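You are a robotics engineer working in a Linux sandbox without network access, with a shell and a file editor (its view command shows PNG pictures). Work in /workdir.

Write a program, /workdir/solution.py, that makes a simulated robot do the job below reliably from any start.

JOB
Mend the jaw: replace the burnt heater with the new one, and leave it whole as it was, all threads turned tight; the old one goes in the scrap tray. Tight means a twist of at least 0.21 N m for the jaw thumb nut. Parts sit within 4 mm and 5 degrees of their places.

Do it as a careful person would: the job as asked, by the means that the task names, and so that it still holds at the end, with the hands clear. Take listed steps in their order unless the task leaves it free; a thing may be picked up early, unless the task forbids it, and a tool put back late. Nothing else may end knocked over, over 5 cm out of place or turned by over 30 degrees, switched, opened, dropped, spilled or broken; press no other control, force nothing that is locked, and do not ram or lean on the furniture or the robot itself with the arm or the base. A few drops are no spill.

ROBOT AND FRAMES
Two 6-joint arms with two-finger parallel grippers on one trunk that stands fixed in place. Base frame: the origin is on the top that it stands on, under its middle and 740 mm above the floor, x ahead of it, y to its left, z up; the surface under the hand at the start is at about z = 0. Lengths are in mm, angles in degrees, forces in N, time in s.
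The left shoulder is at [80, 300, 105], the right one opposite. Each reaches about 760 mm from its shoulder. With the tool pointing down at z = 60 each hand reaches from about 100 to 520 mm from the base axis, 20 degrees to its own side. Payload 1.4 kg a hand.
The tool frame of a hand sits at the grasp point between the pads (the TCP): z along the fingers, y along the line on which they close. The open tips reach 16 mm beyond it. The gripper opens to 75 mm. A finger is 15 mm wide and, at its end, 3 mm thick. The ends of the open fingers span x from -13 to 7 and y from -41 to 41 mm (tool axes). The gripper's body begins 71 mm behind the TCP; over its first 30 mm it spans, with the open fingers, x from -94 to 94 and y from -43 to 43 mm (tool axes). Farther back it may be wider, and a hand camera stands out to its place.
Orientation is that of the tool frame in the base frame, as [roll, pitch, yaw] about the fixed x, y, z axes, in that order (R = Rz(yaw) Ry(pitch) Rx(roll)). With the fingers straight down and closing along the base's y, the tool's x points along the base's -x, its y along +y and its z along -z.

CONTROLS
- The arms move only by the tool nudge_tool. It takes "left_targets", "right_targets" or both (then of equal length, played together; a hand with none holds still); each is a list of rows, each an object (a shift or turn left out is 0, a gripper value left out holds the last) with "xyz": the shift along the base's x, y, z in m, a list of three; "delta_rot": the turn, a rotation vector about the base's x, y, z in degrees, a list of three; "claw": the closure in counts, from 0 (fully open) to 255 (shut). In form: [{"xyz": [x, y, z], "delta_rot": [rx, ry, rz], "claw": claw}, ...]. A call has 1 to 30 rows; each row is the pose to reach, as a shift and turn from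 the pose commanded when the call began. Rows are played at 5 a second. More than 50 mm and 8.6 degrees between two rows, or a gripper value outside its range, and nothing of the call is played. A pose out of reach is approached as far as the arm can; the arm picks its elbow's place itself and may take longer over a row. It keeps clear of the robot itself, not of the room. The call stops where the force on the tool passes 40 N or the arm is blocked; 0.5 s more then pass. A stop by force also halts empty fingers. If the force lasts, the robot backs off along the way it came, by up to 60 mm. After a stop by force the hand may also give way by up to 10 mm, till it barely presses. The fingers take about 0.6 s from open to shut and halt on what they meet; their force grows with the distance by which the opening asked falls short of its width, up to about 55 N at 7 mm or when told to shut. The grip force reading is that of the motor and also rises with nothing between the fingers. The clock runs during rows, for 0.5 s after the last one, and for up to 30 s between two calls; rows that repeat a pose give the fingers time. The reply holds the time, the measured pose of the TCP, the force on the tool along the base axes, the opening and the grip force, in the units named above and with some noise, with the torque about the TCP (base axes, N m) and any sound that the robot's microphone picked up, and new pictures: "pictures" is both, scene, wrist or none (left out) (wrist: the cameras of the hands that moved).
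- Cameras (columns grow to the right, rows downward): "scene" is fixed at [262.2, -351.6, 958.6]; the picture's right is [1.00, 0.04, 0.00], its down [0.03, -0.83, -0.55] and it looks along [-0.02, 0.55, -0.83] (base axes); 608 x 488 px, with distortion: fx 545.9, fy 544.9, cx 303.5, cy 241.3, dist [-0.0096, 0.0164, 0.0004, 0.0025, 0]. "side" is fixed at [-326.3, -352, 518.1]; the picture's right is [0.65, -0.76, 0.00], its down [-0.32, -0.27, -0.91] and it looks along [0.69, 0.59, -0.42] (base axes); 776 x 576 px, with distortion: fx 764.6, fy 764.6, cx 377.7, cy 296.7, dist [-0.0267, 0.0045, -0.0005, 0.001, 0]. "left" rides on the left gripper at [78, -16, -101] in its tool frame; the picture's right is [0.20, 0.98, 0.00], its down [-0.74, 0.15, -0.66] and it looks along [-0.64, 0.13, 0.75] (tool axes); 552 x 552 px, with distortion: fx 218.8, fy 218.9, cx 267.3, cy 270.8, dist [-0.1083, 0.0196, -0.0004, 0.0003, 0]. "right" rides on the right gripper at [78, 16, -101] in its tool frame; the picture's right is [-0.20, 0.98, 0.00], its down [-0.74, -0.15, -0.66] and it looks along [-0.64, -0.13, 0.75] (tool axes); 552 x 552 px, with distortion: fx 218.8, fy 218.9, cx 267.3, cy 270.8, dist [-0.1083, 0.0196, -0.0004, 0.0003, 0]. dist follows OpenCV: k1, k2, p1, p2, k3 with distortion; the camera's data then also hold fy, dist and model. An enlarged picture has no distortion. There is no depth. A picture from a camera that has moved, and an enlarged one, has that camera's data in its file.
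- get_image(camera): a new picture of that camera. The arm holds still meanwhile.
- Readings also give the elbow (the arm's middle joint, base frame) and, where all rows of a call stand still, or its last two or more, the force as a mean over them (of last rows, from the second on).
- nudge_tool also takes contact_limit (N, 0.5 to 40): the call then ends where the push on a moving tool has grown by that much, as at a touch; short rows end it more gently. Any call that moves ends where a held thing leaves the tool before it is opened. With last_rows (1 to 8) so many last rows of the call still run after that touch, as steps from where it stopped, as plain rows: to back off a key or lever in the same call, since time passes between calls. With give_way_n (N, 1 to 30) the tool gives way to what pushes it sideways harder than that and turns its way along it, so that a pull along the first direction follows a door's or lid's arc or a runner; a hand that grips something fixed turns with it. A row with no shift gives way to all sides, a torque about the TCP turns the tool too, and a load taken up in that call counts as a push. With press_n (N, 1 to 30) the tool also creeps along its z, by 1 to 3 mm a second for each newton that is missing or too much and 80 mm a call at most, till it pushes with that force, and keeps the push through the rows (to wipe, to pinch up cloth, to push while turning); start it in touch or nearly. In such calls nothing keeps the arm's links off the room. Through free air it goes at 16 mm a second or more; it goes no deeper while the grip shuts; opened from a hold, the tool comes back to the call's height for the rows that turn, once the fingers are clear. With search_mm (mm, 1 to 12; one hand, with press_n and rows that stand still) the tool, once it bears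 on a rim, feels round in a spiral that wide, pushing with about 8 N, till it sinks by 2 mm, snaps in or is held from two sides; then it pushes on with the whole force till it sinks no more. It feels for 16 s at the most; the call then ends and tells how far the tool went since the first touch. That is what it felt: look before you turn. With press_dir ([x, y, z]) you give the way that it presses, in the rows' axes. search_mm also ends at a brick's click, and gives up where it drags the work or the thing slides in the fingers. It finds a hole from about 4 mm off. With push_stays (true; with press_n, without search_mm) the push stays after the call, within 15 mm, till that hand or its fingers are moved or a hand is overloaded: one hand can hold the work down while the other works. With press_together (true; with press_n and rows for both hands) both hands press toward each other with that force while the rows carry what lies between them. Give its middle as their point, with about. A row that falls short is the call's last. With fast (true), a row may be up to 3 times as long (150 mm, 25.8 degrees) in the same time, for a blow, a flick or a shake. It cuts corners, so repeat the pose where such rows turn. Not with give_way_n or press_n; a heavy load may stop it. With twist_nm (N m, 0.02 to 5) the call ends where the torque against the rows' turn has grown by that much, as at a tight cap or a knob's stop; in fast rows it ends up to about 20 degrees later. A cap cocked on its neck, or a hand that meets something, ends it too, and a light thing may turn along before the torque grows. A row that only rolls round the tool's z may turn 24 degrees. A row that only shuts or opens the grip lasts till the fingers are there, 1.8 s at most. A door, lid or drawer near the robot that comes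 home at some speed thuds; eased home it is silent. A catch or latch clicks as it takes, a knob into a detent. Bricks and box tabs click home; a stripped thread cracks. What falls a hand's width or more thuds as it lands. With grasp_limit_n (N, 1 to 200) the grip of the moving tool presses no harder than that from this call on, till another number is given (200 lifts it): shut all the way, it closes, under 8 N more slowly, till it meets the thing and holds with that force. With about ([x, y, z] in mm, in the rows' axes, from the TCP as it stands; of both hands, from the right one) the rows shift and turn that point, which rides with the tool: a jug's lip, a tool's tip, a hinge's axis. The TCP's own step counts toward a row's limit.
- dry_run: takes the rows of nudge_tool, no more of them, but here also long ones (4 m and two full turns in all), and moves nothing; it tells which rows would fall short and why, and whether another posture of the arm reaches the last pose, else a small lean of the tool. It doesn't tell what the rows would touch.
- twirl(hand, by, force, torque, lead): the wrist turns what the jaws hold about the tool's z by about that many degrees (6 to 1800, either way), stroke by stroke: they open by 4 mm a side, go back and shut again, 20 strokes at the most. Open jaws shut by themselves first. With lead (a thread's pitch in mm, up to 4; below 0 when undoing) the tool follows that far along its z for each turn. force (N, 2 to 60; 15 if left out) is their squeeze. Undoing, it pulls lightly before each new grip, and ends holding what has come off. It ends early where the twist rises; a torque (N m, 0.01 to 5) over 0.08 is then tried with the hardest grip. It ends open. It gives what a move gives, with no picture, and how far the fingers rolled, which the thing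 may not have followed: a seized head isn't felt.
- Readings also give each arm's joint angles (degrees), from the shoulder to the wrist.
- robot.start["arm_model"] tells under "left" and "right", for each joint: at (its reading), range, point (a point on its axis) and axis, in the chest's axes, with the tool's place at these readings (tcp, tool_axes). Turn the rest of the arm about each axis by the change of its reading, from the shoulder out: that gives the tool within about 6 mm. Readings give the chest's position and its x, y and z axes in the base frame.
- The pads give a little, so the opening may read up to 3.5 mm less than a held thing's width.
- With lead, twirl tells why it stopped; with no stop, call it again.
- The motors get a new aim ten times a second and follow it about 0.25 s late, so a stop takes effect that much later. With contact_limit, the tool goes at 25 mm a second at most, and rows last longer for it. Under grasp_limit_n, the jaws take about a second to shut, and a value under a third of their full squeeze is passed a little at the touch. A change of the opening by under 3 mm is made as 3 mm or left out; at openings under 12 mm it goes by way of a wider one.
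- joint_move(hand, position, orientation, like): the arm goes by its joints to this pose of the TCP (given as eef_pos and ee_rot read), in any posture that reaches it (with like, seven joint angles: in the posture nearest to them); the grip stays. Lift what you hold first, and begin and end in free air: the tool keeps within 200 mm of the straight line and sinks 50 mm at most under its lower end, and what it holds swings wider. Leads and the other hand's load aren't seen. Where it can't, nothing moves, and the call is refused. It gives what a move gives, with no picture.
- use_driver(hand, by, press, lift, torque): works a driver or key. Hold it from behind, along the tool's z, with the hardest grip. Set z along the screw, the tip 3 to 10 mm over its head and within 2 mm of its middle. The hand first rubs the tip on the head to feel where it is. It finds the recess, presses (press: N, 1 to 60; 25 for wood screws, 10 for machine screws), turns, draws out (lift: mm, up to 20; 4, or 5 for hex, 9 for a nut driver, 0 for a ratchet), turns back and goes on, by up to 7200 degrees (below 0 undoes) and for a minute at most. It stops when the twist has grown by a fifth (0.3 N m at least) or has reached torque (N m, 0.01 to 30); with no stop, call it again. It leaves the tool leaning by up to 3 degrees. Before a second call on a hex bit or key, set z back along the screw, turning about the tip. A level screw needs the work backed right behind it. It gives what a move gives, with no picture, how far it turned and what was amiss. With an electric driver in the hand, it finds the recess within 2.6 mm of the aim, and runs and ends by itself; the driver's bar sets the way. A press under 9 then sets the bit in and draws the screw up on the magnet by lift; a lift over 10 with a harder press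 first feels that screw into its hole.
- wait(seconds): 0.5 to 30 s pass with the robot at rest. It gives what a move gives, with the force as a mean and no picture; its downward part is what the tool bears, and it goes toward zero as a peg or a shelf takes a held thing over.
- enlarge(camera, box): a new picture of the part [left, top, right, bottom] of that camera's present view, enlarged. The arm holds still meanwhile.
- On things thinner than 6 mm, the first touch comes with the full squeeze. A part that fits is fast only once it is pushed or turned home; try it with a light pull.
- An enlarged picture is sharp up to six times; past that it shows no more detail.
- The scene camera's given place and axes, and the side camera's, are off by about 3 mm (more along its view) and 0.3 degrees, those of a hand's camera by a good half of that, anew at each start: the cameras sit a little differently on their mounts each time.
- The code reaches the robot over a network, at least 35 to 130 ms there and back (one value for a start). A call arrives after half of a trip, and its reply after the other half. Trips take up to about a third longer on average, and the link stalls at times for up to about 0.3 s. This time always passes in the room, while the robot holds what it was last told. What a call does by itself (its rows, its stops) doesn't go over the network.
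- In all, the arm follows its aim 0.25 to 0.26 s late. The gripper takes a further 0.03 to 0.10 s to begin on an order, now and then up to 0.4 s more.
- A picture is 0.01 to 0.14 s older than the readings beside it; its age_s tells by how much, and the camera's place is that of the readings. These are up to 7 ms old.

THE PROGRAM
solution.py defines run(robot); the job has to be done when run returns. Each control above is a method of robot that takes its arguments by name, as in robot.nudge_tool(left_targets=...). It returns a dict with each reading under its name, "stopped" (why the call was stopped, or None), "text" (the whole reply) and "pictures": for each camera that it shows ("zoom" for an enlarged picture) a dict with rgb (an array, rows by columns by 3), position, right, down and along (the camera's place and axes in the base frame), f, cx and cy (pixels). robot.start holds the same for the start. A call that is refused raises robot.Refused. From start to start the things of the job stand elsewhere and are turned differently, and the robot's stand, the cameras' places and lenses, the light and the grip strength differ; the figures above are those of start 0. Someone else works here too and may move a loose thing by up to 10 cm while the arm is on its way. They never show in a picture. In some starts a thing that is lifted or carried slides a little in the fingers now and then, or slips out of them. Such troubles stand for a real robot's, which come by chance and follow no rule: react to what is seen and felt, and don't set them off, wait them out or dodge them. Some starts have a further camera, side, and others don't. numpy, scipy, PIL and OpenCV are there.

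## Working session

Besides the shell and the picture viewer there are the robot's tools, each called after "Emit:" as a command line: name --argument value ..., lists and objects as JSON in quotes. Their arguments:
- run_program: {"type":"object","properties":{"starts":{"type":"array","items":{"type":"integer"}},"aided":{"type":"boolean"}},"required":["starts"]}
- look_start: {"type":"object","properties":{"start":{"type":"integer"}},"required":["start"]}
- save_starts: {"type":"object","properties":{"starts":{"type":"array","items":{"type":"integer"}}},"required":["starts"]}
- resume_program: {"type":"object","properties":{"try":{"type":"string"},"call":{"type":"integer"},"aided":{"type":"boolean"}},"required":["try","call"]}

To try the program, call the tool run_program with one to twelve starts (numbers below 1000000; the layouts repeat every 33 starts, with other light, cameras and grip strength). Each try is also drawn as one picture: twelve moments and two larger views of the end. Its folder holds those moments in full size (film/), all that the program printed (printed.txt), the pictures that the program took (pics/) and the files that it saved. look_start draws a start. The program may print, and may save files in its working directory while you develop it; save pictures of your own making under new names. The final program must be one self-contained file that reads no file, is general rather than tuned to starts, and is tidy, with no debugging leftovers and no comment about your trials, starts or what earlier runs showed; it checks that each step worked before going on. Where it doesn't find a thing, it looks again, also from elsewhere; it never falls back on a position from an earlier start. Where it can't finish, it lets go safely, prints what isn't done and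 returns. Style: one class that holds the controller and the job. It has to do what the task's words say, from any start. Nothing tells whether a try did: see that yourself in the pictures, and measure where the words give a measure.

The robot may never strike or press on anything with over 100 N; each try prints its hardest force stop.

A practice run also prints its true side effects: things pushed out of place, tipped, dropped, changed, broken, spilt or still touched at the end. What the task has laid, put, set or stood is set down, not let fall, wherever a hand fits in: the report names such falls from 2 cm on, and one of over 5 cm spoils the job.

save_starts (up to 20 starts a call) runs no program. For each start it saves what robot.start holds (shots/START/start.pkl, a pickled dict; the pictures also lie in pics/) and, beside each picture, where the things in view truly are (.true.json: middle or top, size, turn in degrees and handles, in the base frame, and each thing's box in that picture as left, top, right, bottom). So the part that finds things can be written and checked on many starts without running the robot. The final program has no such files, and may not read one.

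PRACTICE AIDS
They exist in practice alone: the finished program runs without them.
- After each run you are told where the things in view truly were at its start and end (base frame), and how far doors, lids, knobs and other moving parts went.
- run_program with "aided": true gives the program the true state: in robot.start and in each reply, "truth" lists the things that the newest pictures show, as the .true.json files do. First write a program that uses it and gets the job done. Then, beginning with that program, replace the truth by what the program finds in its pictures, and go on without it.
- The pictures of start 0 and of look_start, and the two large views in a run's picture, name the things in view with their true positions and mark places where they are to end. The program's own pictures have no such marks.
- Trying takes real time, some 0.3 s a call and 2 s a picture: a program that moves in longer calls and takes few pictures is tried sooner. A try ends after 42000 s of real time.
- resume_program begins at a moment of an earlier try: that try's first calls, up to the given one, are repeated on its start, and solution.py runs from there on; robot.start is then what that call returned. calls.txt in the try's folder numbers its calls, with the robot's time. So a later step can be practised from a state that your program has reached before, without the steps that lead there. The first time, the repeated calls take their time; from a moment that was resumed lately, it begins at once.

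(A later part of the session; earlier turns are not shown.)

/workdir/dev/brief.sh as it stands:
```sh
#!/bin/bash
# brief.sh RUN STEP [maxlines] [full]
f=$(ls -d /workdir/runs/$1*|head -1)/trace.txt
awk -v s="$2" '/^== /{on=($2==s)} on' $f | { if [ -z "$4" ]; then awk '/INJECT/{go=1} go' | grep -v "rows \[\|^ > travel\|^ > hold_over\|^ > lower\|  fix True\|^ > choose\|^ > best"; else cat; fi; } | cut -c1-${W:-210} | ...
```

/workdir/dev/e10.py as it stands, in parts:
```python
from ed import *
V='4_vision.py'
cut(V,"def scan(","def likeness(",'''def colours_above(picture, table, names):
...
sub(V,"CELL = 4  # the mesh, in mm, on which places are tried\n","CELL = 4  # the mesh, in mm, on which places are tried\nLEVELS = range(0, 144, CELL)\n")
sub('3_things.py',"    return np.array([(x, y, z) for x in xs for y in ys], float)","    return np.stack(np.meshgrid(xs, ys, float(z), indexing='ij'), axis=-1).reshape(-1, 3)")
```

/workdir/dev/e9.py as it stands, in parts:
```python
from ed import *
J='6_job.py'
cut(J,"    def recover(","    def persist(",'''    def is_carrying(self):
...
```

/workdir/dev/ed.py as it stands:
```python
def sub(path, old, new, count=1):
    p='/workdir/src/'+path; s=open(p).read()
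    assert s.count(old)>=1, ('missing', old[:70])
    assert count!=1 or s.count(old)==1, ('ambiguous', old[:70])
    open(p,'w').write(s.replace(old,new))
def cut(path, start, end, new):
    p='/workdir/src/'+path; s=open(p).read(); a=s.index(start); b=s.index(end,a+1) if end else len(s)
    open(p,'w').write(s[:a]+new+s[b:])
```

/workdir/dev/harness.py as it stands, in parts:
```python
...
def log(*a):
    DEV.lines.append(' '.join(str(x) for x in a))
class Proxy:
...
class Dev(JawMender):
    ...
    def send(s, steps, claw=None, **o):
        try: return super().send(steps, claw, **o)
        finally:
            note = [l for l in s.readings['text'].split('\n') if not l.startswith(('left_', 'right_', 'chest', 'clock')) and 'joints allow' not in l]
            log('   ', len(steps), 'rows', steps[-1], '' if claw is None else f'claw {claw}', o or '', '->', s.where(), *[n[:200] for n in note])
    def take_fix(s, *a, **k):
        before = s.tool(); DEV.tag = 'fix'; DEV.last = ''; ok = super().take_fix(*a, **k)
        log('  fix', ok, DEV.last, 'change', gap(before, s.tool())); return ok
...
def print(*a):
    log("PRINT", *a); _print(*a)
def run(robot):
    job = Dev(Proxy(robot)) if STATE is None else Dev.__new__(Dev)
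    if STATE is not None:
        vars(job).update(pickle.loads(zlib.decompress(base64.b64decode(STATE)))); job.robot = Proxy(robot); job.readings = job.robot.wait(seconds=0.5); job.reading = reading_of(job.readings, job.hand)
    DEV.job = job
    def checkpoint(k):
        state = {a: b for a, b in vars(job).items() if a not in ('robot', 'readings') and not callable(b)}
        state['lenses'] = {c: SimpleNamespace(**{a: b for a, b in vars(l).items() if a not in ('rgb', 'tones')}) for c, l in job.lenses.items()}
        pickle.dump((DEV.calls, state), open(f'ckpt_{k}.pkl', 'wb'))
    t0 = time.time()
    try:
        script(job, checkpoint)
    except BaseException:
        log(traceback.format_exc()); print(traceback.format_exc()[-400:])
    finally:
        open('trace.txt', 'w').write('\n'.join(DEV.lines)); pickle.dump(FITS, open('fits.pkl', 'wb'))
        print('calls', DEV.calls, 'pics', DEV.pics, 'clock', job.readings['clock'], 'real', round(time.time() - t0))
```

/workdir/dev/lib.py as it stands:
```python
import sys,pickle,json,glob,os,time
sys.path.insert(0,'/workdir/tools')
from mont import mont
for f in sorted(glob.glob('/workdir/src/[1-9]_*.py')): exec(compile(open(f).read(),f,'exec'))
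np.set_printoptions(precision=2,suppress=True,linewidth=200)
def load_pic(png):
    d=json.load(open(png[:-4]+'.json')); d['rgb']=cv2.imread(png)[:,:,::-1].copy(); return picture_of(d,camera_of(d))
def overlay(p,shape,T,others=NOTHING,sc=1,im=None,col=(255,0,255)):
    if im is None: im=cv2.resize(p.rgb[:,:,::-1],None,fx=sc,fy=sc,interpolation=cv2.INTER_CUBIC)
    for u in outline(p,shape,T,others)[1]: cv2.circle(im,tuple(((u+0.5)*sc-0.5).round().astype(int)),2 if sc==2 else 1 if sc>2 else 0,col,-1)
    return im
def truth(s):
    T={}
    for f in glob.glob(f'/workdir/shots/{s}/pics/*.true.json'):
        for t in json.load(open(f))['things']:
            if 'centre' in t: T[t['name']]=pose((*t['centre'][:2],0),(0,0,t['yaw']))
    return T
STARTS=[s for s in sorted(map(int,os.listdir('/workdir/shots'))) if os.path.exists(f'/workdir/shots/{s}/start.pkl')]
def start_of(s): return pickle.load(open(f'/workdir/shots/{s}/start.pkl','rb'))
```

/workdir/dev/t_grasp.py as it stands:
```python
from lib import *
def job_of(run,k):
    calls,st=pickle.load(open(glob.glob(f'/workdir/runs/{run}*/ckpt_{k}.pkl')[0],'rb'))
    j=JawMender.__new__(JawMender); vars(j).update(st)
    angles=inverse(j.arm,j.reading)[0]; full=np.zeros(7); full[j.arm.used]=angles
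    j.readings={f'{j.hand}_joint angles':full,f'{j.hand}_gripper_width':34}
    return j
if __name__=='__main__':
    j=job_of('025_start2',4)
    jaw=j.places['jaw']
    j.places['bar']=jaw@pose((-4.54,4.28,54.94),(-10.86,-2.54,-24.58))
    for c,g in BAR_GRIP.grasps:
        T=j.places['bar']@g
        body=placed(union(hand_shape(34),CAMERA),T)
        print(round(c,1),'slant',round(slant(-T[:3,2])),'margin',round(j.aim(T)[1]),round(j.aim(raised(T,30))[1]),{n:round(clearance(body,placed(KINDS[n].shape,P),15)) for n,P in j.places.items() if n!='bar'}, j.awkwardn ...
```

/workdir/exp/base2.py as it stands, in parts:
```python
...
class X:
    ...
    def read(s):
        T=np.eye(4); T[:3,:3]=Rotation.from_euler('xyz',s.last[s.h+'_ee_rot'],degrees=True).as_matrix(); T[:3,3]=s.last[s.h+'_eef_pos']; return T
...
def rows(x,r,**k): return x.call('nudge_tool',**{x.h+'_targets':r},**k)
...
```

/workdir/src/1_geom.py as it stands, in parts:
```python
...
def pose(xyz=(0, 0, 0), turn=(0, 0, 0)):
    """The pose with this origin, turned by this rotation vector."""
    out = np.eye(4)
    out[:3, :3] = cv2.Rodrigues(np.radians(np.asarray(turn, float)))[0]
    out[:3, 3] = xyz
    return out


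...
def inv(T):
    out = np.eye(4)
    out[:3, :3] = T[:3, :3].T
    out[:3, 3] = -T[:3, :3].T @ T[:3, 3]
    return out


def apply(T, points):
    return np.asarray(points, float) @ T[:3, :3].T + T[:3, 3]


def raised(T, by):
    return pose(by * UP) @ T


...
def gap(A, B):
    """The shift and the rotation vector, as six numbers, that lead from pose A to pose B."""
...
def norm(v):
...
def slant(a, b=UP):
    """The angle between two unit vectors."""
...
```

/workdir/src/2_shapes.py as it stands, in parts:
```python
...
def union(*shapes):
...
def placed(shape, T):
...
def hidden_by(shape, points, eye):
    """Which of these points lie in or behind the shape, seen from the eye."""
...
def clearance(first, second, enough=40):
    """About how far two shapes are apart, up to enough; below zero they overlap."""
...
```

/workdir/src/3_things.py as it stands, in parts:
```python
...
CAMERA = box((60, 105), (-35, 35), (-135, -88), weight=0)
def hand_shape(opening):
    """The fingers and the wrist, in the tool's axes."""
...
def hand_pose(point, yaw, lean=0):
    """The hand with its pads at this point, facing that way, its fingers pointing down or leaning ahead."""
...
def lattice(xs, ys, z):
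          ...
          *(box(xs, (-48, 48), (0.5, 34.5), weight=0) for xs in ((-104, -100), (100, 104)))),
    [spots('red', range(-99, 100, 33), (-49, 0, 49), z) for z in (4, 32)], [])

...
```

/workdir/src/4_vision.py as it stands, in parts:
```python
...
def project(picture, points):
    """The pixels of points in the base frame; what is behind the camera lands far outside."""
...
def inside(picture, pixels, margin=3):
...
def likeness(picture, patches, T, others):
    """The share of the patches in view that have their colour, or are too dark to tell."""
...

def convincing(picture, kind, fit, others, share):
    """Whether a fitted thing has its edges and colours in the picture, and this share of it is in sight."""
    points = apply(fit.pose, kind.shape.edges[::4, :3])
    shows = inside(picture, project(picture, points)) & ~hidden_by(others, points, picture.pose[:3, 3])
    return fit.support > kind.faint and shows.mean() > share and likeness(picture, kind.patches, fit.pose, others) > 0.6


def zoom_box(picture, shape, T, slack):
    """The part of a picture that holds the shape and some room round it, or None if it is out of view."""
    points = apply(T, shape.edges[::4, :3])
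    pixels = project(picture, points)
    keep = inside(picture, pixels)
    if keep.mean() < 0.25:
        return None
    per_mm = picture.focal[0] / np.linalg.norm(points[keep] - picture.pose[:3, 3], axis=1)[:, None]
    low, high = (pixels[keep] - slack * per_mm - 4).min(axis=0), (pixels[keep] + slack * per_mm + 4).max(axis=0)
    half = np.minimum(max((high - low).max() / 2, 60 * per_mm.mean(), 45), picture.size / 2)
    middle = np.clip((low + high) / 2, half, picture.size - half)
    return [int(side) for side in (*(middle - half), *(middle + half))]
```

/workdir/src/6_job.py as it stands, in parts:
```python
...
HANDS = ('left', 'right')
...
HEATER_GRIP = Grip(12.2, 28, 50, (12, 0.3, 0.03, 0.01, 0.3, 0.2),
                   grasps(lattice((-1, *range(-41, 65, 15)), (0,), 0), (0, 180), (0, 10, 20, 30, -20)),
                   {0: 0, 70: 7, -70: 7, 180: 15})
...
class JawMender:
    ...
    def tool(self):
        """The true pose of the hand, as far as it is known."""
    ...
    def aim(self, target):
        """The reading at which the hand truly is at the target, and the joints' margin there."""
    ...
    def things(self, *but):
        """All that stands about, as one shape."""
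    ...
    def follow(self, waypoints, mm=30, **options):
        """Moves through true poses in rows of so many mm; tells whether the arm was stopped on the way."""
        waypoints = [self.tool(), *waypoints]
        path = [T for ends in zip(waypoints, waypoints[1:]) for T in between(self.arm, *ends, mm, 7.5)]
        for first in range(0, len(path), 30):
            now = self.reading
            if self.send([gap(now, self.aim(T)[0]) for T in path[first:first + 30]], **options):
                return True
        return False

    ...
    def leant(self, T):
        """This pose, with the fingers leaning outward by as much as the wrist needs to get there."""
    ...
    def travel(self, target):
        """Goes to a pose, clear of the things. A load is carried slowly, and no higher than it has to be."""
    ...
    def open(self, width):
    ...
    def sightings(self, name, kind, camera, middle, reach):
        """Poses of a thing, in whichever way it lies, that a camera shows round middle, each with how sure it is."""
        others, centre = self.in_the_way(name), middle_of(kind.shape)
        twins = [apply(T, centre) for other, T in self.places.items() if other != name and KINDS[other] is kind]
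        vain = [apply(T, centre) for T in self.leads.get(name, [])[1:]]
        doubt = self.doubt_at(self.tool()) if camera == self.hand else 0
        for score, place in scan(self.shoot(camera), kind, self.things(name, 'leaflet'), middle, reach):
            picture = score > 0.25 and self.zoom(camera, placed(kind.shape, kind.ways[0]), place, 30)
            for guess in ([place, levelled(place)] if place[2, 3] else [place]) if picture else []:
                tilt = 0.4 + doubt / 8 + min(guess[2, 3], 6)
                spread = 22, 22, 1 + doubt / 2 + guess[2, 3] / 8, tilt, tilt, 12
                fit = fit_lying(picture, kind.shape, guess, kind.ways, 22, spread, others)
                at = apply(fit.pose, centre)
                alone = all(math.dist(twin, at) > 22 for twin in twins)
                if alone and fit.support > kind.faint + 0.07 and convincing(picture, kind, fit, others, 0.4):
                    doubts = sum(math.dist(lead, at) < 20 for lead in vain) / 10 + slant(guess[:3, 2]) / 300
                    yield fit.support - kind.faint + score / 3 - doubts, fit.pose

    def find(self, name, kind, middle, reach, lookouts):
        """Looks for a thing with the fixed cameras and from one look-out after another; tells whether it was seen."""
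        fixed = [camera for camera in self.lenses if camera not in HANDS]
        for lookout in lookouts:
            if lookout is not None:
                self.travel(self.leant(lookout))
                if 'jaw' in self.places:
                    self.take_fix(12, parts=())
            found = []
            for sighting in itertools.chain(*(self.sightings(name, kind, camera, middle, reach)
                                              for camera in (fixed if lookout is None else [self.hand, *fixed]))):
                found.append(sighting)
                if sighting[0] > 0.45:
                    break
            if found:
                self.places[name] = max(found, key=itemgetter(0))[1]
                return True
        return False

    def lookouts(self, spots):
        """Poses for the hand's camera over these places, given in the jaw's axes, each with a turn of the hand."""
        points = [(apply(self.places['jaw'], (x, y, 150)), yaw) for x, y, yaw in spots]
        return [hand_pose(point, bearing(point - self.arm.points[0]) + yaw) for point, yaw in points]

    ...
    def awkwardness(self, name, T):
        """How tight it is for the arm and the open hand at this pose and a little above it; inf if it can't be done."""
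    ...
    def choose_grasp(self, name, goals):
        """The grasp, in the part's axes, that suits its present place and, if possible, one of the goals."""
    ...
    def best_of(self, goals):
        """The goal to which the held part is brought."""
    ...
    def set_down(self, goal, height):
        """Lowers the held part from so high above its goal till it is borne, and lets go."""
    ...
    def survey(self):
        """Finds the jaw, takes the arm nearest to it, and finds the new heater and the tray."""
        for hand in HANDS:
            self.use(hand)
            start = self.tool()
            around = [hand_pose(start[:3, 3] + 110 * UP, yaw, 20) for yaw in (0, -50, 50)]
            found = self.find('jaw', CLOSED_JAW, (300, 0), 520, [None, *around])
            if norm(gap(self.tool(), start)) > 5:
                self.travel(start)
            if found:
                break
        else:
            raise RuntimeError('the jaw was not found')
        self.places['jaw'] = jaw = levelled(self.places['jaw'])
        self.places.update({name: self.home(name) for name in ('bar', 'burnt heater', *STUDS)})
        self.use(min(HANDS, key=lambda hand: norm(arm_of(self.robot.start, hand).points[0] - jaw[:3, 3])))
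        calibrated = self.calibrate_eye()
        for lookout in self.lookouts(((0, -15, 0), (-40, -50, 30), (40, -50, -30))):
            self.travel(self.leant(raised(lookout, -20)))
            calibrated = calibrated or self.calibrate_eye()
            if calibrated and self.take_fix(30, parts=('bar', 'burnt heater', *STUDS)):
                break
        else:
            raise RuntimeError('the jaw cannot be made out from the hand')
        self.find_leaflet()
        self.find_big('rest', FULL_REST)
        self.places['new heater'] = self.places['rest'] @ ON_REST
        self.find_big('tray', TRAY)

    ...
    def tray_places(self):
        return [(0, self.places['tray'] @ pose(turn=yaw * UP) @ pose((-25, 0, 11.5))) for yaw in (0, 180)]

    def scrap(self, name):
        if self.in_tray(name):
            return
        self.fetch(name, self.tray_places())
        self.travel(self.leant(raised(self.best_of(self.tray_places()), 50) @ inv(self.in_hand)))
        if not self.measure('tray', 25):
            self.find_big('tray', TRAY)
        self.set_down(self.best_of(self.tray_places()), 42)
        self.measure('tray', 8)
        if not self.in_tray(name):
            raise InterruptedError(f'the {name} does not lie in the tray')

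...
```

```bash
cd /workdir && W=235 dev/brief.sh 026_start28 0 400 full | grep -v "rows \[" | tail -32; W=235 dev/brief.sh 026_start28 4 400 full | awk '/ > best_of/{n++} n>=1' | head -50
```

```text
 > calibrate_eye
 < calibrate_eye [fit 2 sup 0.91 len 180 d [-0.8   0.29 -0.25  0.13  0.13 -0.02]] [-0.8  -0.28 -0.25  0.12 -0.13 -0.02]
 > travel
    way z [139 139 139 139 139 141 141 141 139]
  fix True [fit 3 sup 0.76 len 1199 d [-17.59  -6.17   1.13   0.49   3.89   0.79]] change [ 8.25  7.12 -1.08 -0.57 -3.93 -0.79]
 > find_leaflet
   picture right 11
PRINT leaflet foot 111.99999999999997
 > find rest 520
   picture scene 12
    scan 0.55 J[-52. -26.  59.] yaw 21 slant 0 fit# 4 2.1s
    scan 0.52 J[-44. -31.  27.] yaw 159 slant 0 fit# 8 17.2s
    scan 0.50 J[-82.  16.  27.] yaw 105 slant 0 fit# 12 21.0s
    scan 0.48 J[215. -56.  21.] yaw -57 slant 0 fit# 16 24.7s
   picture side 17
    scan 0.94 J[235. -33.  21.] yaw 3 slant 0 fit# 18 3.3s
     cand True fit 19 sup 0.59 len 696 like 0.73 shows 1.00 J[238. -30.  21.] yaw 0 slant 0
 < found J[238. -30.  21.] yaw 0 slant 0
 > find tray 520
   picture scene 19
    scan 0.60 J[-275.  -16.   16.] yaw -171 slant 0 fit# 20 1.8s
     cand True fit 21 sup 0.59 len 250 like 0.89 shows 0.74 J[-270.   -9.   15.] yaw 2 slant 0
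    scan 0.48 J[-255.   15.   16.] yaw -15 slant 0 fit# 22 3.5s
    scan 0.45 J[-219.  -27.   16.] yaw 93 slant 0 fit# 24 5.1s
    scan 0.43 J[-227.   38.   16.] yaw -87 slant 0 fit# 26 6.7s
     cand True fit 27 sup 0.66 len 168 like 0.82 shows 0.46 J[-223.   43.   16.] yaw -88 slant 0
   picture side 24
    scan 0.65 J[-275.  -27.   16.] yaw 15 slant 0 fit# 28 2.4s
    scan 0.56 J[-312.  -36.   16.] yaw -165 slant 0 fit# 30 4.9s
    scan 0.53 J[-244.   -7.   16.] yaw -159 slant 0 fit# 32 6.2s
    scan 0.48 J[-284.   10.   16.] yaw -177 slant 0 fit# 34 7.9s
 < found J[-223.   43.   16.] yaw -88 slant 0
 > best_of
 < goal J[-223.   46.   12.] yaw 92 slant 0
 > travel
    way z [ 96 101 101 101 101  98  77  75  75  75  75  71  71  71  71  71  71  71  71  71  71]
    30 rows [-89.11 100.88  -0.75   2.28  -0.3   58.1 ]   -> #330 t430.7 J[-139.68   10.96   72.24] z[0.18 0.58] yaw 58.3 F[0.1, -1.1, -0.4] Tz -0.02 w11.6 g44.8
    15 rows [-51.26  59.92  -2.03   0.9    0.66  33.81]   -> #331 t434.4 J[-222.07   17.09   71.6 ] z[0.08 0.48] yaw -268.2 F[-1.0, -0.9, -1.1] Tz 0.02 w11.6 g44.5
  measure tray True [fit 109 sup 0.51 len 239 d [ 0.34 -2.01 -0.42 -0.01  0.02  0.  ]] like 0.83 shows 0.64 J [-221.7    41.41   -0.42   -0.02   -0.01  -87.87] 
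 > best_of
 < goal J[-222.   45.   11.] yaw 92 slant 0
 > set_down 42
 > travel
    way z [72 72 62]
    4 rows [-0.06 -1.89 -9.04 -0.15  0.33  0.34]   -> #334 t437.3 J[-220.99   13.68   61.38] z[ 0.25 -0.41] yaw -267.9 F[0.5, 1.4, -1.1] Tz 0.0 w11.6 g44.6
    1 rows [ 1.64  1.31  0.97  0.58 -0.2   0.03]   -> #335 t438.1 J[-220.25   16.07   62.57] z[-0.12 -0.05] yaw -267.5 F[-0.5, -0.4, -1.4] Tz -0.02 w11.6 g45.0
 > hold_over 42 3
  measure burnt heater True [fit 110 sup 0.71 len 206 d [ 0.29  0.7   0.1  -0.16  0.14  0.06]] like 1.00 shows 0.71 J [-220.58   17.4    53.3    -0.23    0.42   92.54] in hand [-1.42  0.16  9.37]
 > lower 15
    29 rows [ -1.17  -1.07 -57.39   0.16  -0.36  -0.4 ]  {'contact_limit': 6} -> #338 t441.7 J[-220.3    16.58   54.29] z[-0.15  0.25] yaw -267.5 F[-0.8, -1.7, -1.2] Tz 0.0 w11.6 g44.4 stopped in row 7 (right hand): the force on the to
    25 rows [ -1.57  -1.38 -48.89  -0.06  -0.16  -0.4 ]  {'contact_limit': 10} -> #339 t443.9 J[-220.58   15.49   47.92] z[-0.24  0.14] yaw -267.5 F[-1.3, -1.1, -1.4] Tz 0.0 w11.6 g46.3 stopped in row 8 (right hand): the force on the t
 < short 27.47
    7 rows [ 0.28  0.19 42.04  0.01 -0.   -0.  ]   -> #340 t446.0 J[-221.09   16.73   88.01] z[-0.23  0.13] yaw -267.3 F[0.6, -0.7, -1.5] Tz 0.02 w11.6 g46.0
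PRINT the burnt heater did not go down
 > recover burnt heater 1
 > park burnt heater
 > best_of
 < goal J[-142. -140.    7.] yaw 0 slant 0
 > set_down 20
 > travel
    way z [88 88 63 64 64 64 64 61 61 61 61 59 59 59 59 51 36]
    30 rows [ -72.51 -127.39  -27.52   -5.18   -2.02  -83.28]   -> #341 t453.8 J[-176.43 -121.06   60.49] z[0.51 0.74] yaw 9.1 F[-0.1, 1.3, -0.6] Tz -0.01 w11.6 g46.3
    5 rows [-10.44 -16.62 -24.09  -0.88   0.47  -9.2 ]   -> #342 t455.5 J[-181.61 -135.76   45.91] z[-3.65  1.2 ] yaw -0.3 F[1.3, -0.5, 21.7] Tz 0.0 w11.6 g46.7
    2 rows [  3.67 -10.54  -9.72  -3.73  -1.95   0.45]   -> #343 t456.6 J[-186.38 -133.39   49.3 ] z[-4.88  1.95] yaw -0.1 F[1.4, -1.3, 13.3] Tz 0.0 w11.6 g46.1 stops so far: 1, the hardest at 50 N stopped in row 2 (right hand): the fo
PRINT the hand met something
 > recover burnt heater 2
 > park burnt heater
 > best_of
 < goal J[-142. -190.    7.] yaw 0 slant 0
 > set_down 20
 > travel
    way z [49 49 36 36 36 36 36 36]
    15 rows [-30.44 -50.94 -12.5   -5.25  -2.33   0.23]   -> #344 t459.6 J[-187.81 -134.24   48.87] z[-5.38  5.72] yaw -0.5 F[0.7, -2.5, 13.8] Tz -0.02 w11.6 g46.3 stops so far: 2, the hardest at 50 N stopped in row 8 (right hand): the
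PRINT the arm was stopped on its way
 > recover burnt heater 3
 > park burnt heater
 > best_of
 < goal J[-142. -190.    7.] yaw 0 slant 0
 > set_down 20
 > travel
    way z [49 49 36 36 36 36 36]
    13 rows [-28.84 -51.27 -11.32  -8.24   0.04   0.44]   -> #345 t463.6 J[-183.04 -147.22   44.18] z[-2.82  9.78] yaw -2.1 F[4.4, 4.0, 18.0] Tz -0.01 w11.6 g45.7 stops so far: 2, the hardest at 50 N
```

```bash
cd /workdir && grep -n -B12 -A3 -m1 "steps farther" runs/026_start28/trace.txt | cut -c1-250; echo; grep -h "measure tray" runs/02[3456]_*/trace.txt | sed 's/.*tray \([A-Za-z]*\).*sup \([0-9.]*\) len \([0-9]*\).*like \([0-9.]*\) shows \([0-9.]*\).*/\2 \3 \4 \5/' | sort -n | cut -c1-24 | head -40 | paste - - - - -; echo; grep -h -B1 "< found" runs/026_*/trace.txt | grep cand | cut -c1-110 | sort -k12 | head -30
```

```text
425- < short 26.63
426-    4 rows [-2.23 -2.02 19.83 -0.01 -0.01  0.  ]   -> #380 t492.8 J[-174.64 -171.34   46.35] z[0.03 4.42] yaw -3.7 F[3.3, 3.9, 10.4] Tz -0.37 w11.9 g46.4 right hand out of reach, approached as far as the arm can: row 4 (row 4: the arm would meet 
427-PRINT the burnt heater did not go down
428- > recover burnt heater 4
429- > park burnt heater
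430- > best_of
431- < goal J[ 158. -190.    7.] yaw 0 slant 0
432- > set_down 20
433- > travel
434-    way z [46 46 36 43 51 56 56 56 58 58 58 55 55 55 54 54 54 55 55 55 55 55 40 40 36 36 36 36]
435-    30 rows [ 110.98 -115.91    9.95    1.9     1.14    1.9 ]   -> #381 t495.2 J[-174.64 -171.48   46.23] z[0.03 4.42] yaw -3.6 F[4.1, 4.3, 11.6] Tz -0.4 w11.9 g46.6 right hand out of reach, approached as far as the arm can: row 2 (row 2: the arm
436-    25 rows [ 201.07 -214.35   -9.64    1.43    1.59    3.45]   -> #381 t495.2 J[-174.64 -171.48   46.23] z[0.03 4.42] yaw -3.6 F[4.1, 4.3, 11.6] Tz -0.4 w11.9 g46.6 right hand out of reach, approached as far as the arm can: row 2 (row 2: the arm
437:PRINT row 1 steps farther than a row can; nothing moved
438- > recover burnt heater 5
439- > park burnt heater
440- > best_of

  measure tray True [fit	  measure tray True [fit	  measure tray True [fit	  measure tray True [fit	  measure tray True [fit
  measure tray True [fit	  measure tray True [fit	  measure tray True [fit	  measure tray True [fit	  measure tray True [fit
  measure tray True [fit	  measure tray True [fit	  measure tray True [fit	0.10 281 0.70 0.78	0.16 299 0.00 0.61
0.51 239 0.83 0.64	0.56 289 1.00 0.64	0.65 220 1.00 0.72	0.81 356 1.00 0.65	0.82 181 1.00 0.62
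0.82 232 1.00 0.69	0.82 271 1.00 0.64	0.85 154 0.97 0.57	0.85 178 0.96 0.62	0.85 220 1.00 0.63
0.85 265 1.00 0.77	0.87 153 1.00 0.61	0.87 220 1.00 0.67	0.88 180 0.97 0.56	0.89 173 0.93 0.54
0.89 223 1.00 0.63	0.89 231 0.96 0.56	0.92 231 0.96 0.51	0.93 229 0.96 0.54	0.93 231 0.96 0.54

     cand True fit 19 sup 0.58 len 226 like 1.00 shows 0.44 J[244.  12.  21.] yaw 2 slant 0
     cand True fit 28 sup 0.72 len 564 like 0.80 shows 0.45 J[244. -17.  23.] yaw -0 slant 1
     cand True fit 25 sup 0.86 len 190 like 1.00 shows 0.54 J[-270.   -8.   15.] yaw 2 slant 0
     cand True fit 15 sup 0.74 len 843 like 0.82 shows 0.58 J[342. 218.  43.] yaw -138 slant 3
     cand True fit 15 sup 0.71 len 267 like 1.00 shows 0.60 J[-262.  -11.   16.] yaw -177 slant 1
     cand True fit 17 sup 0.68 len 213 like 1.00 shows 0.65 J[-268.  -11.   16.] yaw -178 slant 0
     cand True fit 120 sup 0.57 len 201 like 1.00 shows 0.82 J[254. -11.  13.] yaw -3 slant 8
     cand True fit 1 sup 0.72 len 700 like 0.74 shows 0.85 J[351. 202.  51.] yaw -135 slant 0
     cand True fit 139 sup 0.58 len 352 like 0.93 shows 0.94 J[-143. -182.   16.] yaw 1 slant 1
     cand True fit 15 sup 0.64 len 448 like 0.62 shows 0.94 J[245. -17.  21.] yaw 0 slant 0
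     cand True fit 105 sup 0.65 len 433 like 1.00 shows 1.00 J[  11. -239.   12.] yaw -91 slant 1
     cand True fit 345 sup 0.63 len 151 like 1.00 shows 1.00 J[ -74. -161.   16.] yaw 136 slant 0
     cand True fit 277 sup 0.58 len 161 like 1.00 shows 1.00 J[ 212. -162.   15.] yaw 46 slant 0
     cand True fit 1 sup 0.69 len 964 like 0.78 shows 1.00 J[ 357. -145.   45.] yaw -45 slant 0
     cand True fit 1 sup 0.70 len 927 like 0.84 shows 1.00 J[ 362. -143.   49.] yaw -45 slant 0
     cand True fit 1 sup 0.71 len 936 like 0.88 shows 1.00 J[ 370. -144.   48.] yaw -45 slant 1
     cand True fit 1 sup 0.70 len 919 like 0.75 shows 1.00 J[ 396. -172.   50.] yaw -45 slant 0
     cand True fit 3 sup 0.73 len 1100 like 0.88 shows 1.00 J[ 400. -179.   49.] yaw -45 slant 0
     cand True fit 36 sup 0.65 len 454 like 0.95 shows 1.00 J[-274.   -9.   13.] yaw 2 slant 2
     cand True fit 242 sup 0.57 len 191 like 1.00 shows 1.00 J[131. -95.  12.] yaw 141 slant 72
     cand True fit 220 sup 0.62 len 196 like 1.00 shows 1.00 J[135.   7.  14.] yaw 138 slant 180
     cand True fit 19 sup 0.59 len 696 like 0.73 shows 1.00 J[238. -30.  21.] yaw 0 slant 0
     cand True fit 19 sup 0.60 len 687 like 0.93 shows 1.00 J[246. -14.  21.] yaw 0 slant 0
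     cand True fit 5 sup 0.66 len 643 like 0.87 shows 1.00 J[246. -16.  21.] yaw -0 slant 1
     cand True fit 5 sup 0.64 len 598 like 0.87 shows 1.00 J[247. -16.  22.] yaw -0 slant 1
     cand True fit 1 sup 0.71 len 936 like 0.81 shows 1.00 J[348. 200.  49.] yaw -135 slant 0
```

```bash
cd /workdir && for k in "026_start33 4" "026_start33 5" "026_start32 8" "026_start34 7"; do echo "######## $k"; W=215 dev/brief.sh $k 900 full | grep -v "rows \[\|^ > travel\|way z\|TRUTH\|  fix True\|^ > hold_over\|^ > lower" | grep -B7 -A4 "PRINT the" | head -58; done
```

```text
######## 026_start33 4
 > pick burnt heater
 > choose_grasp burnt heater
 < grasp [   3.5    -0.      7.79 -173.87    0.     46.59] lean 29.999999999999993 0.5s
  measure burnt heater True [fit 104 sup 0.52 len 252 d [ 0.17 -0.69 -0.02 -0.03  0.04 -0.21]] like 1.00 shows 0.94 J [ 0.34  0.62 49.28 -0.   -0.05 -0.21] 
  measure burnt heater True [fit 106 sup 0.46 len 292 d [-0.18 -0.23 -0.01 -0.02  0.02 -0.16]] like 0.87 shows 0.95 J [ 0.62  0.67 49.26 -0.   -0.07 -0.37] 
 < short -1.08
 > best_of
PRINT the burnt heater cannot be put down in this grasp
 > recover burnt heater 1
 > park burnt heater
 > best_of
 < goal J[-142. -165.    7.] yaw 0 slant 0
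######## 026_start33 5
== 5 persist lay_in new heater
 > fetch new heater
 > pick new heater
 > choose_grasp new heater
 < grasp [   4.   -0.    9. -180.    0.    0.] lean 0.0 0.6s
  measure rest False [fit 115 sup 0.32 len 371 d [-5.08 11.28 -1.18 -0.01 -0.01 -3.35]] like 0.25 shows 0.69 J [228.55  10.19   0.     0.     0.     2.44] 
  measure new heater False [fit 116 sup 0.28 len 235 d [-1.33  3.96  0.    0.   -0.   -2.57]] like 0.00 shows 0.97 J [220.5   11.35  25.     0.     0.     2.44] 
PRINT the new heater is not where it was
 > recover new heater 1
 > seek new heater 1
  measure new heater False [fit 117 sup 0.30 len 261 d [ 4.47 -7.3   0.    0.   -0.   -2.46]] like 0.00 shows 0.94 J [220.5   11.35  25.     0.     0.     2.44] 
 > find new heater 320
--
 > insert 12
  measure new heater True [fit 124 sup 0.41 len 224 d [-0.09  0.55  0.01  0.01 -0.02  0.2 ]] like 0.91 shows 0.87 J [ 3.61  1.78 74.43  0.42 -0.01  0.41] in hand [-4.53  0.53  8.19]
  measure new heater True [fit 126 sup 0.48 len 224 d [ 0.02  0.07  0.03  0.05 -0.05  0.22]] like 0.82 shows 0.87 J [ 3.4  -0.84 60.66 -0.1   0.17 -0.17] in hand [-4.51  0.64  8.26]
  measure new heater True [fit 128 sup 0.50 len 224 d [-0.06  0.11  0.04  0.06 -0.06  0.15]] like 0.82 shows 0.88 J [ 4.1  -0.59 60.56 -0.3   0.09  0.23] in hand [-4.54  0.75  8.22]
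 < short 7.04
  measure new heater True [fit 130 sup 0.54 len 224 d [-0.12  0.16  0.03  0.05 -0.05  0.1 ]] like 0.91 shows 0.88 J [ 4.7  -0.07 61.85 -0.06  0.21  0.05] in hand [-4.65  0.89  8.18]
 < short 7.06
PRINT the new heater did not go down
 > recover new heater 2
 > park new heater
 > best_of
 < goal J[218. -90.   7.] yaw 0 slant 0
######## 026_start32 8
== 8 persist screw_on second nut
 > fetch second nut
 > pick second nut
 > choose_grasp second nut
 < grasp [ -0.   0.  30.   0. 180.   0.] lean 0.0 0.0s
  measure second nut False [fit 242 sup 0.06 len 183 d [ 5.51 15.85  0.19  0.    0.29  0.3 ]] like 0.00 shows 1.00 J [ -89.41  -88.75   -0.69   -0.76   -0.29 -128.43] 
PRINT the second nut is not where it was
 > recover second nut 1
 > seek second nut 1
 > find second nut 320
   picture left 974
######## 026_start34 7
 > pick first nut
 > choose_grasp first nut
 < grasp [ -0.   0.  30.   0. 180.   0.] lean 0.0 0.0s
  measure first nut True [fit 116 sup 0.61 len 177 d [-1.03  1.82 -1.79  0.22  0.49 -0.16]] like 0.90 shows 1.00 J [ 88.2  -89.24  -2.22   0.57  -0.03 112.03] 
  measure first nut True [fit 117 sup 0.58 len 181 d [-0.23  0.98  0.79  0.08 -0.19  1.63]] like 0.90 shows 1.00 J [ 87.35 -88.71  -1.44   0.63  -0.26 113.67] 
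 < short 0.78
 > insert 7
PRINT the first nut slipped from the fingers
 > recover first nut 1
 > seek first nut 1
 > find first nut 320
   picture right 444
--
 > best_of
 < goal J[120. -90.  17.] yaw -42 slant 108
 > set_down 20
  measure first nut True [fit 223 sup 0.57 len 188 d [-0.02  0.2  -1.5   0.97  0.07  0.05]] like 1.00 shows 0.94 J [ 131.13  -99.98   39.88 -120.1    45.76   87.53] in hand [-13.24  -0.02  -6.9 ]
 < short -0.14
 > let_go
  measure first nut False [fit 224 sup 0.19 len 205 d [-2.3  -1.11 -3.01 -1.9  -0.1  -1.4 ]] like 0.00 shows 1.00 J [ 128.27  -97.79   21.4  -117.72   46.27   89.23] 
PRINT the first nut is not where it was put
 > recover first nut 2
 > seek first nut 2
 > find first nut 320
   picture right 486
--
 > best_of
 < goal J[ 210. -165.   16.] yaw 118 slant 0
 > set_down 20
  measure first nut True [fit 258 sup 0.75 len 117 d [-1.28  0.59 -3.11  0.44  1.22 -0.02]] like 1.00 shows 0.95 J [ 210.04 -166.18   17.27    0.2     1.81  117.91] in hand [-14.86  -1.49  29.56]
 < short -3.82
 > let_go
  measure first nut True [fit 259 sup 0.76 len 116 d [ 1.65 -0.55 -1.02 -0.04 -0.15  0.3 ]] like 1.00 shows 1.00 J [ 208.34 -161.95   -4.68    1.75   -0.48  118.11] 
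PRINT the first nut cannot be taken squarely
 > recover first nut 3
 > seek first nut 3
 > find first nut 320
   picture right 589
```

```bash
cd /workdir/dev && cat > t_grasp2.py <<'EOF'
from t_grasp import *
for run in ('026_start33','026_start30','026_start32','026_start24','026_start25'):
    j=job_of(run,4); name='burnt heater'; j.held=None
    print(run,'tray J',apply(inv(j.places['jaw']),j.places['tray'][:3,3]).round(), 'z',j.places['tray'][2,3], 'chosen',gap(np.eye(4),j.choose_grasp(name,j.tray_places())))
    for yaw in (0,180):
        for lean in (0,10,20,30,-20):
            g=hand_pose((-1,0,0),yaw,lean); T=j.places[name]@g
            out=[]
            for _,goal in j.tray_places():
                U=goal@g; out.append((round(j.aim(U)[1]),round(j.aim(raised(U,30))[1]),round(clearance(placed(union(hand_shape(28),CAMERA),U),j.things(name),15)),round(j.awkwardness(name,U),1)))
            if run in('026_start33','026_start24'): print('  ',yaw,lean,'pick',round(j.awkwardness(name,T),1),out)
EOF
python t_grasp2.py | sed 's/np.float64//g'; grep -A8 "== 4" ../runs/026_start3[02]/trace.txt | grep "< grasp"; grep "< goal" ../runs/026_start33/trace.txt | head -9
```

```text
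../runs/026_start30/trace.txt- < grasp [   2.08   -0.      8.46 -177.27    0.     31.26] lean 20.00000000000001 0.6s
../runs/026_start32/trace.txt- < grasp [   3.5    -0.      7.79 -173.87    0.     46.59] lean 29.999999999999993 0.5s
 < goal J[ 90. -90.  16.] yaw -155 slant 0
 < goal J[-90. -90.  16.] yaw -122 slant 0
 < goal J[  -0. -165.   11.] yaw -90 slant 0
 < goal J[-142. -165.    7.] yaw 0 slant 0
 < goal J[-271.   -2.   11.] yaw 4 slant 0
 < goal J[-265.   -8.   10.] yaw 1 slant 0
 < goal J[28.  0. 49.] yaw 0 slant 0
 < goal J[218. -90.   7.] yaw 0 slant 0
 < goal J[28.  0. 49.] yaw 0 slant 0Traceback (most recent call last):
  File "/workdir/dev/t_grasp2.py", line 3, in <module>
    j=job_of(run,4); name='burnt heater'; j.held=None
  File "/workdir/dev/t_grasp.py", line 3, in job_of
    calls,st=pickle.load(open(glob.glob(f'/workdir/runs/{run}*/ckpt_{k}.pkl')[0],'rb'))
             ~~~~~~~~~~~^^^^^^^^^^^^^^^^^^^^^^^^^^^^^^^^^^^^^^^^^^^^^^^^^^^^^^^^^^^^^^^
AttributeError: Can't get attribute 'Refused' on <module '__main__' from '/workdir/dev/t_grasp2.py'>
```

```bash
cd /workdir/dev && cat >> lib.py <<'EOF'
class Refused(Exception): pass
import __main__; __main__.Refused=Refused
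EOF
python - <<'EOF'
s=open('harness.py').read()
s=s.replace("if a not in ('robot', 'readings') and","if a not in ('robot', 'readings', 'mishaps') and")
s=s.replace("job.robot = Proxy(robot); job.readings","job.robot = Proxy(robot); job.mishaps = InterruptedError, robot.Refused; job.readings")
open('harness.py','w').write(s)
s=open('../mk').read()
s=s.replace("src=''.join","class Refused(Exception): pass\nsrc=''.join",1).replace("; state=base64","; st.pop('mishaps',0); state=base64")
open('../mk','w').write(s)
EOF
python t_grasp2.py | sed 's/np.float64//g'
```

```text
026_start33 tray J [-274.   -2.    0.] z 0.0 chosen [   3.5    -0.      7.79 -173.87    0.     46.59]
   0 0 pick 10.4 [(-25, -25, 3, inf), (-90, -90, 3, inf)]
   0 10 pick inf [(-90, -90, 2, inf), (19, 11, 2, (8.4))]
   0 20 pick inf [(-90, -90, 1, inf), (35, 29, 1, (6.8))]
   0 30 pick inf [(-90, -90, 1, inf), (50, 44, 1, (7.1))]
   0 -20 pick inf [(-23, -23, 2, inf), (-90, -90, 2, inf)]
   180 0 pick 6.0 [(-90, -90, 3, inf), (-21, -21, 3, inf)]
   180 10 pick 5.3 [(-90, -90, 2, inf), (-24, -24, 2, inf)]
   180 20 pick 5.0 [(19, 10, 1, (9.5)), (-90, -90, 1, inf)]
   180 30 pick 5.3 [(41, 35, 1, (7.1)), (-90, -90, 1, inf)]
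   180 -20 pick inf [(-90, -90, 2, inf), (-18, -18, 2, inf)]
026_start30 tray J [-274.  -10.    0.] z 0.0 chosen [   2.08   -0.      8.46 -177.27    0.     31.26]
026_start32 tray J [-275.   -8.    0.] z 0.0 chosen [   3.5    -0.      7.79 -173.87    0.     46.59]
026_start24 tray J [-270.  -12.    0.] z 0.0 chosen [   4.   -0.    9. -180.    0.    0.]
   0 0 pick 5.5 [(32, 26, 3, (5.8)), (1, 1, 3, inf)]
   0 10 pick 4.7 [(37, 31, 2, (6.3)), (-4, -4, 2, inf)]
   0 20 pick 5.0 [(42, 36, 1, (6.8)), (-9, -9, 1, inf)]
   0 30 pick 5.4 [(46, 40, 1, (7.1)), (-15, -15, 1, inf)]
   0 -20 pick inf [(19, 13, 2, (7.7)), (9, 9, 2, (9.5))]
   180 0 pick 6.0 [(9, 9, 3, (8.6)), (29, 23, 3, (5.8))]
   180 10 pick 5.3 [(4, 4, 2, (11.7)), (37, 30, 2, (6.3))]
   180 20 pick 7.6 [(-2, -2, 1, inf), (44, 37, 1, (6.8))]
   180 30 pick 11.4 [(-8, -8, 1, inf), (50, 44, 1, (7.1))]
   180 -20 pick inf [(19, 19, 2, (6.6)), (12, 6, 2, (11.2))]
026_start25 tray J [-270.   -8.    0.] z 0.0 chosen [  -1.   -0.    9. -180.    0.    0.]
```

```bash
cd /workdir && cat > dev/e11.py <<'EOF'
from ed import *
V='4_vision.py'; J='6_job.py'; T='3_things.py'
cut(V,"def convincing(","def zoom_box(",'''def in_sight(picture, shape, T, others):
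    """The share of a shape that is in the picture and not hidden by others."""
    points = apply(T, shape.edges[::4, :3])
    return np.mean(inside(picture, project(picture, points)) & ~hidden_by(others, points, picture.pose[:3, 3]))


def convincing(picture, kind, fit, others, share):
    """Whether a fitted thing has its edges and colours in the picture, and this share of it is in sight."""
    return (fit.support > kind.faint and in_sight(picture, kind.shape, fit.pose, others) > share
            and likeness(picture, kind.patches, fit.pose, others) > 0.6)


''')
sub(J,"lattice((-1, *range(-41, 65, 15)), (0,), 0)","lattice(sorted(range(-46, 60, 15), key=abs), (0,), 0)")
sub(J,"""            now = self.reading
            if self.send([gap(now, self.aim(T)[0]) for T in path[first:first + 30]], **options):
                return True
""","""            rows = path[first:first + 30]
            stopped = self.send([gap(self.reading, self.aim(T)[0]) for T in rows], **options)
            if stopped or norm(gap(self.tool(), rows[-1])[:3]) > 30:
                return True
""")
sub(J,"""                    doubts = sum(math.dist(lead, at) < 20 for lead in vain) / 10 + slant(guess[:3, 2]) / 300
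""","""                    doubts = (sum(math.dist(lead, at) < 20 for lead in vain) / 10 + slant(guess[:3, 2]) / 300
                              + (1 - in_sight(picture, kind.shape, fit.pose, others)) / 4)
""")
cut(J,"    def find(","    def lookouts(",'''    def find(self, name, kind, middle, reach, lookouts, sure=0.43):
        """Looks for a thing from one look-out after another, ever less choosy; tells whether it was seen."""
        fixed, found = [camera for camera in self.lenses if camera not in HANDS], [(-math.inf, None)]
        for lookout in lookouts:
            if lookout is not None:
                self.travel(self.leant(lookout))
                if 'jaw' in self.places:
                    self.take_fix(12, parts=())
            for sighting in itertools.chain(*(self.sightings(name, kind, camera, middle, reach)
                                              for camera in (fixed if lookout is None else [self.hand, *fixed]))):
                found.append(sighting)
                if sighting[0] > max(sure, 0.43):
                    break
            if max(found, key=itemgetter(0))[0] > sure:
                break
            sure -= 0.04
        if found[1:]:
            self.places[name] = max(found, key=itemgetter(0))[1]
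        return bool(found[1:])

''')
sub(J,"520, [None, *around])","520, [None, *around], sure=0)")
sub(J,"pose((-25, 0, 11.5))","pose((-25, 0, 14.5))")
sub(J,"self.set_down(self.best_of(self.tray_places()), 42)","self.set_down(self.best_of(self.tray_places()), 39)")
sub(T,"for z in (4, 32)], [])","for z in (4, 32)], [], faint=0.52)")
EOF
cd dev && python e11.py && cd .. && python - <<'EOF'
s=open('dev/harness.py').read()
s=s.replace("    def take_fix(s, *a, **k):","    def sightings(s, *a):\n        for x in super().sightings(*a):\n            log(f'     rank {x[0]:.2f}'); yield x\n    def take_fix(s, *a, **k):")
open('dev/harness.py','w').write(s)
EOF
sed -n '/def set_down/,/self.let_go/p' src/6_job.py; ./mk all
```

```text
    def set_down(self, goal, height):
        """Lowers the held part from so high above its goal till it is borne, and lets go."""
        self.carry_over(goal, height)
        if self.lower(goal @ inv(self.in_hand), 15) > 15:
            self.rise(height)
            raise InterruptedError(f'the {self.held} did not go down')
        self.let_go()
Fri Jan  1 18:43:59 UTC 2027
```

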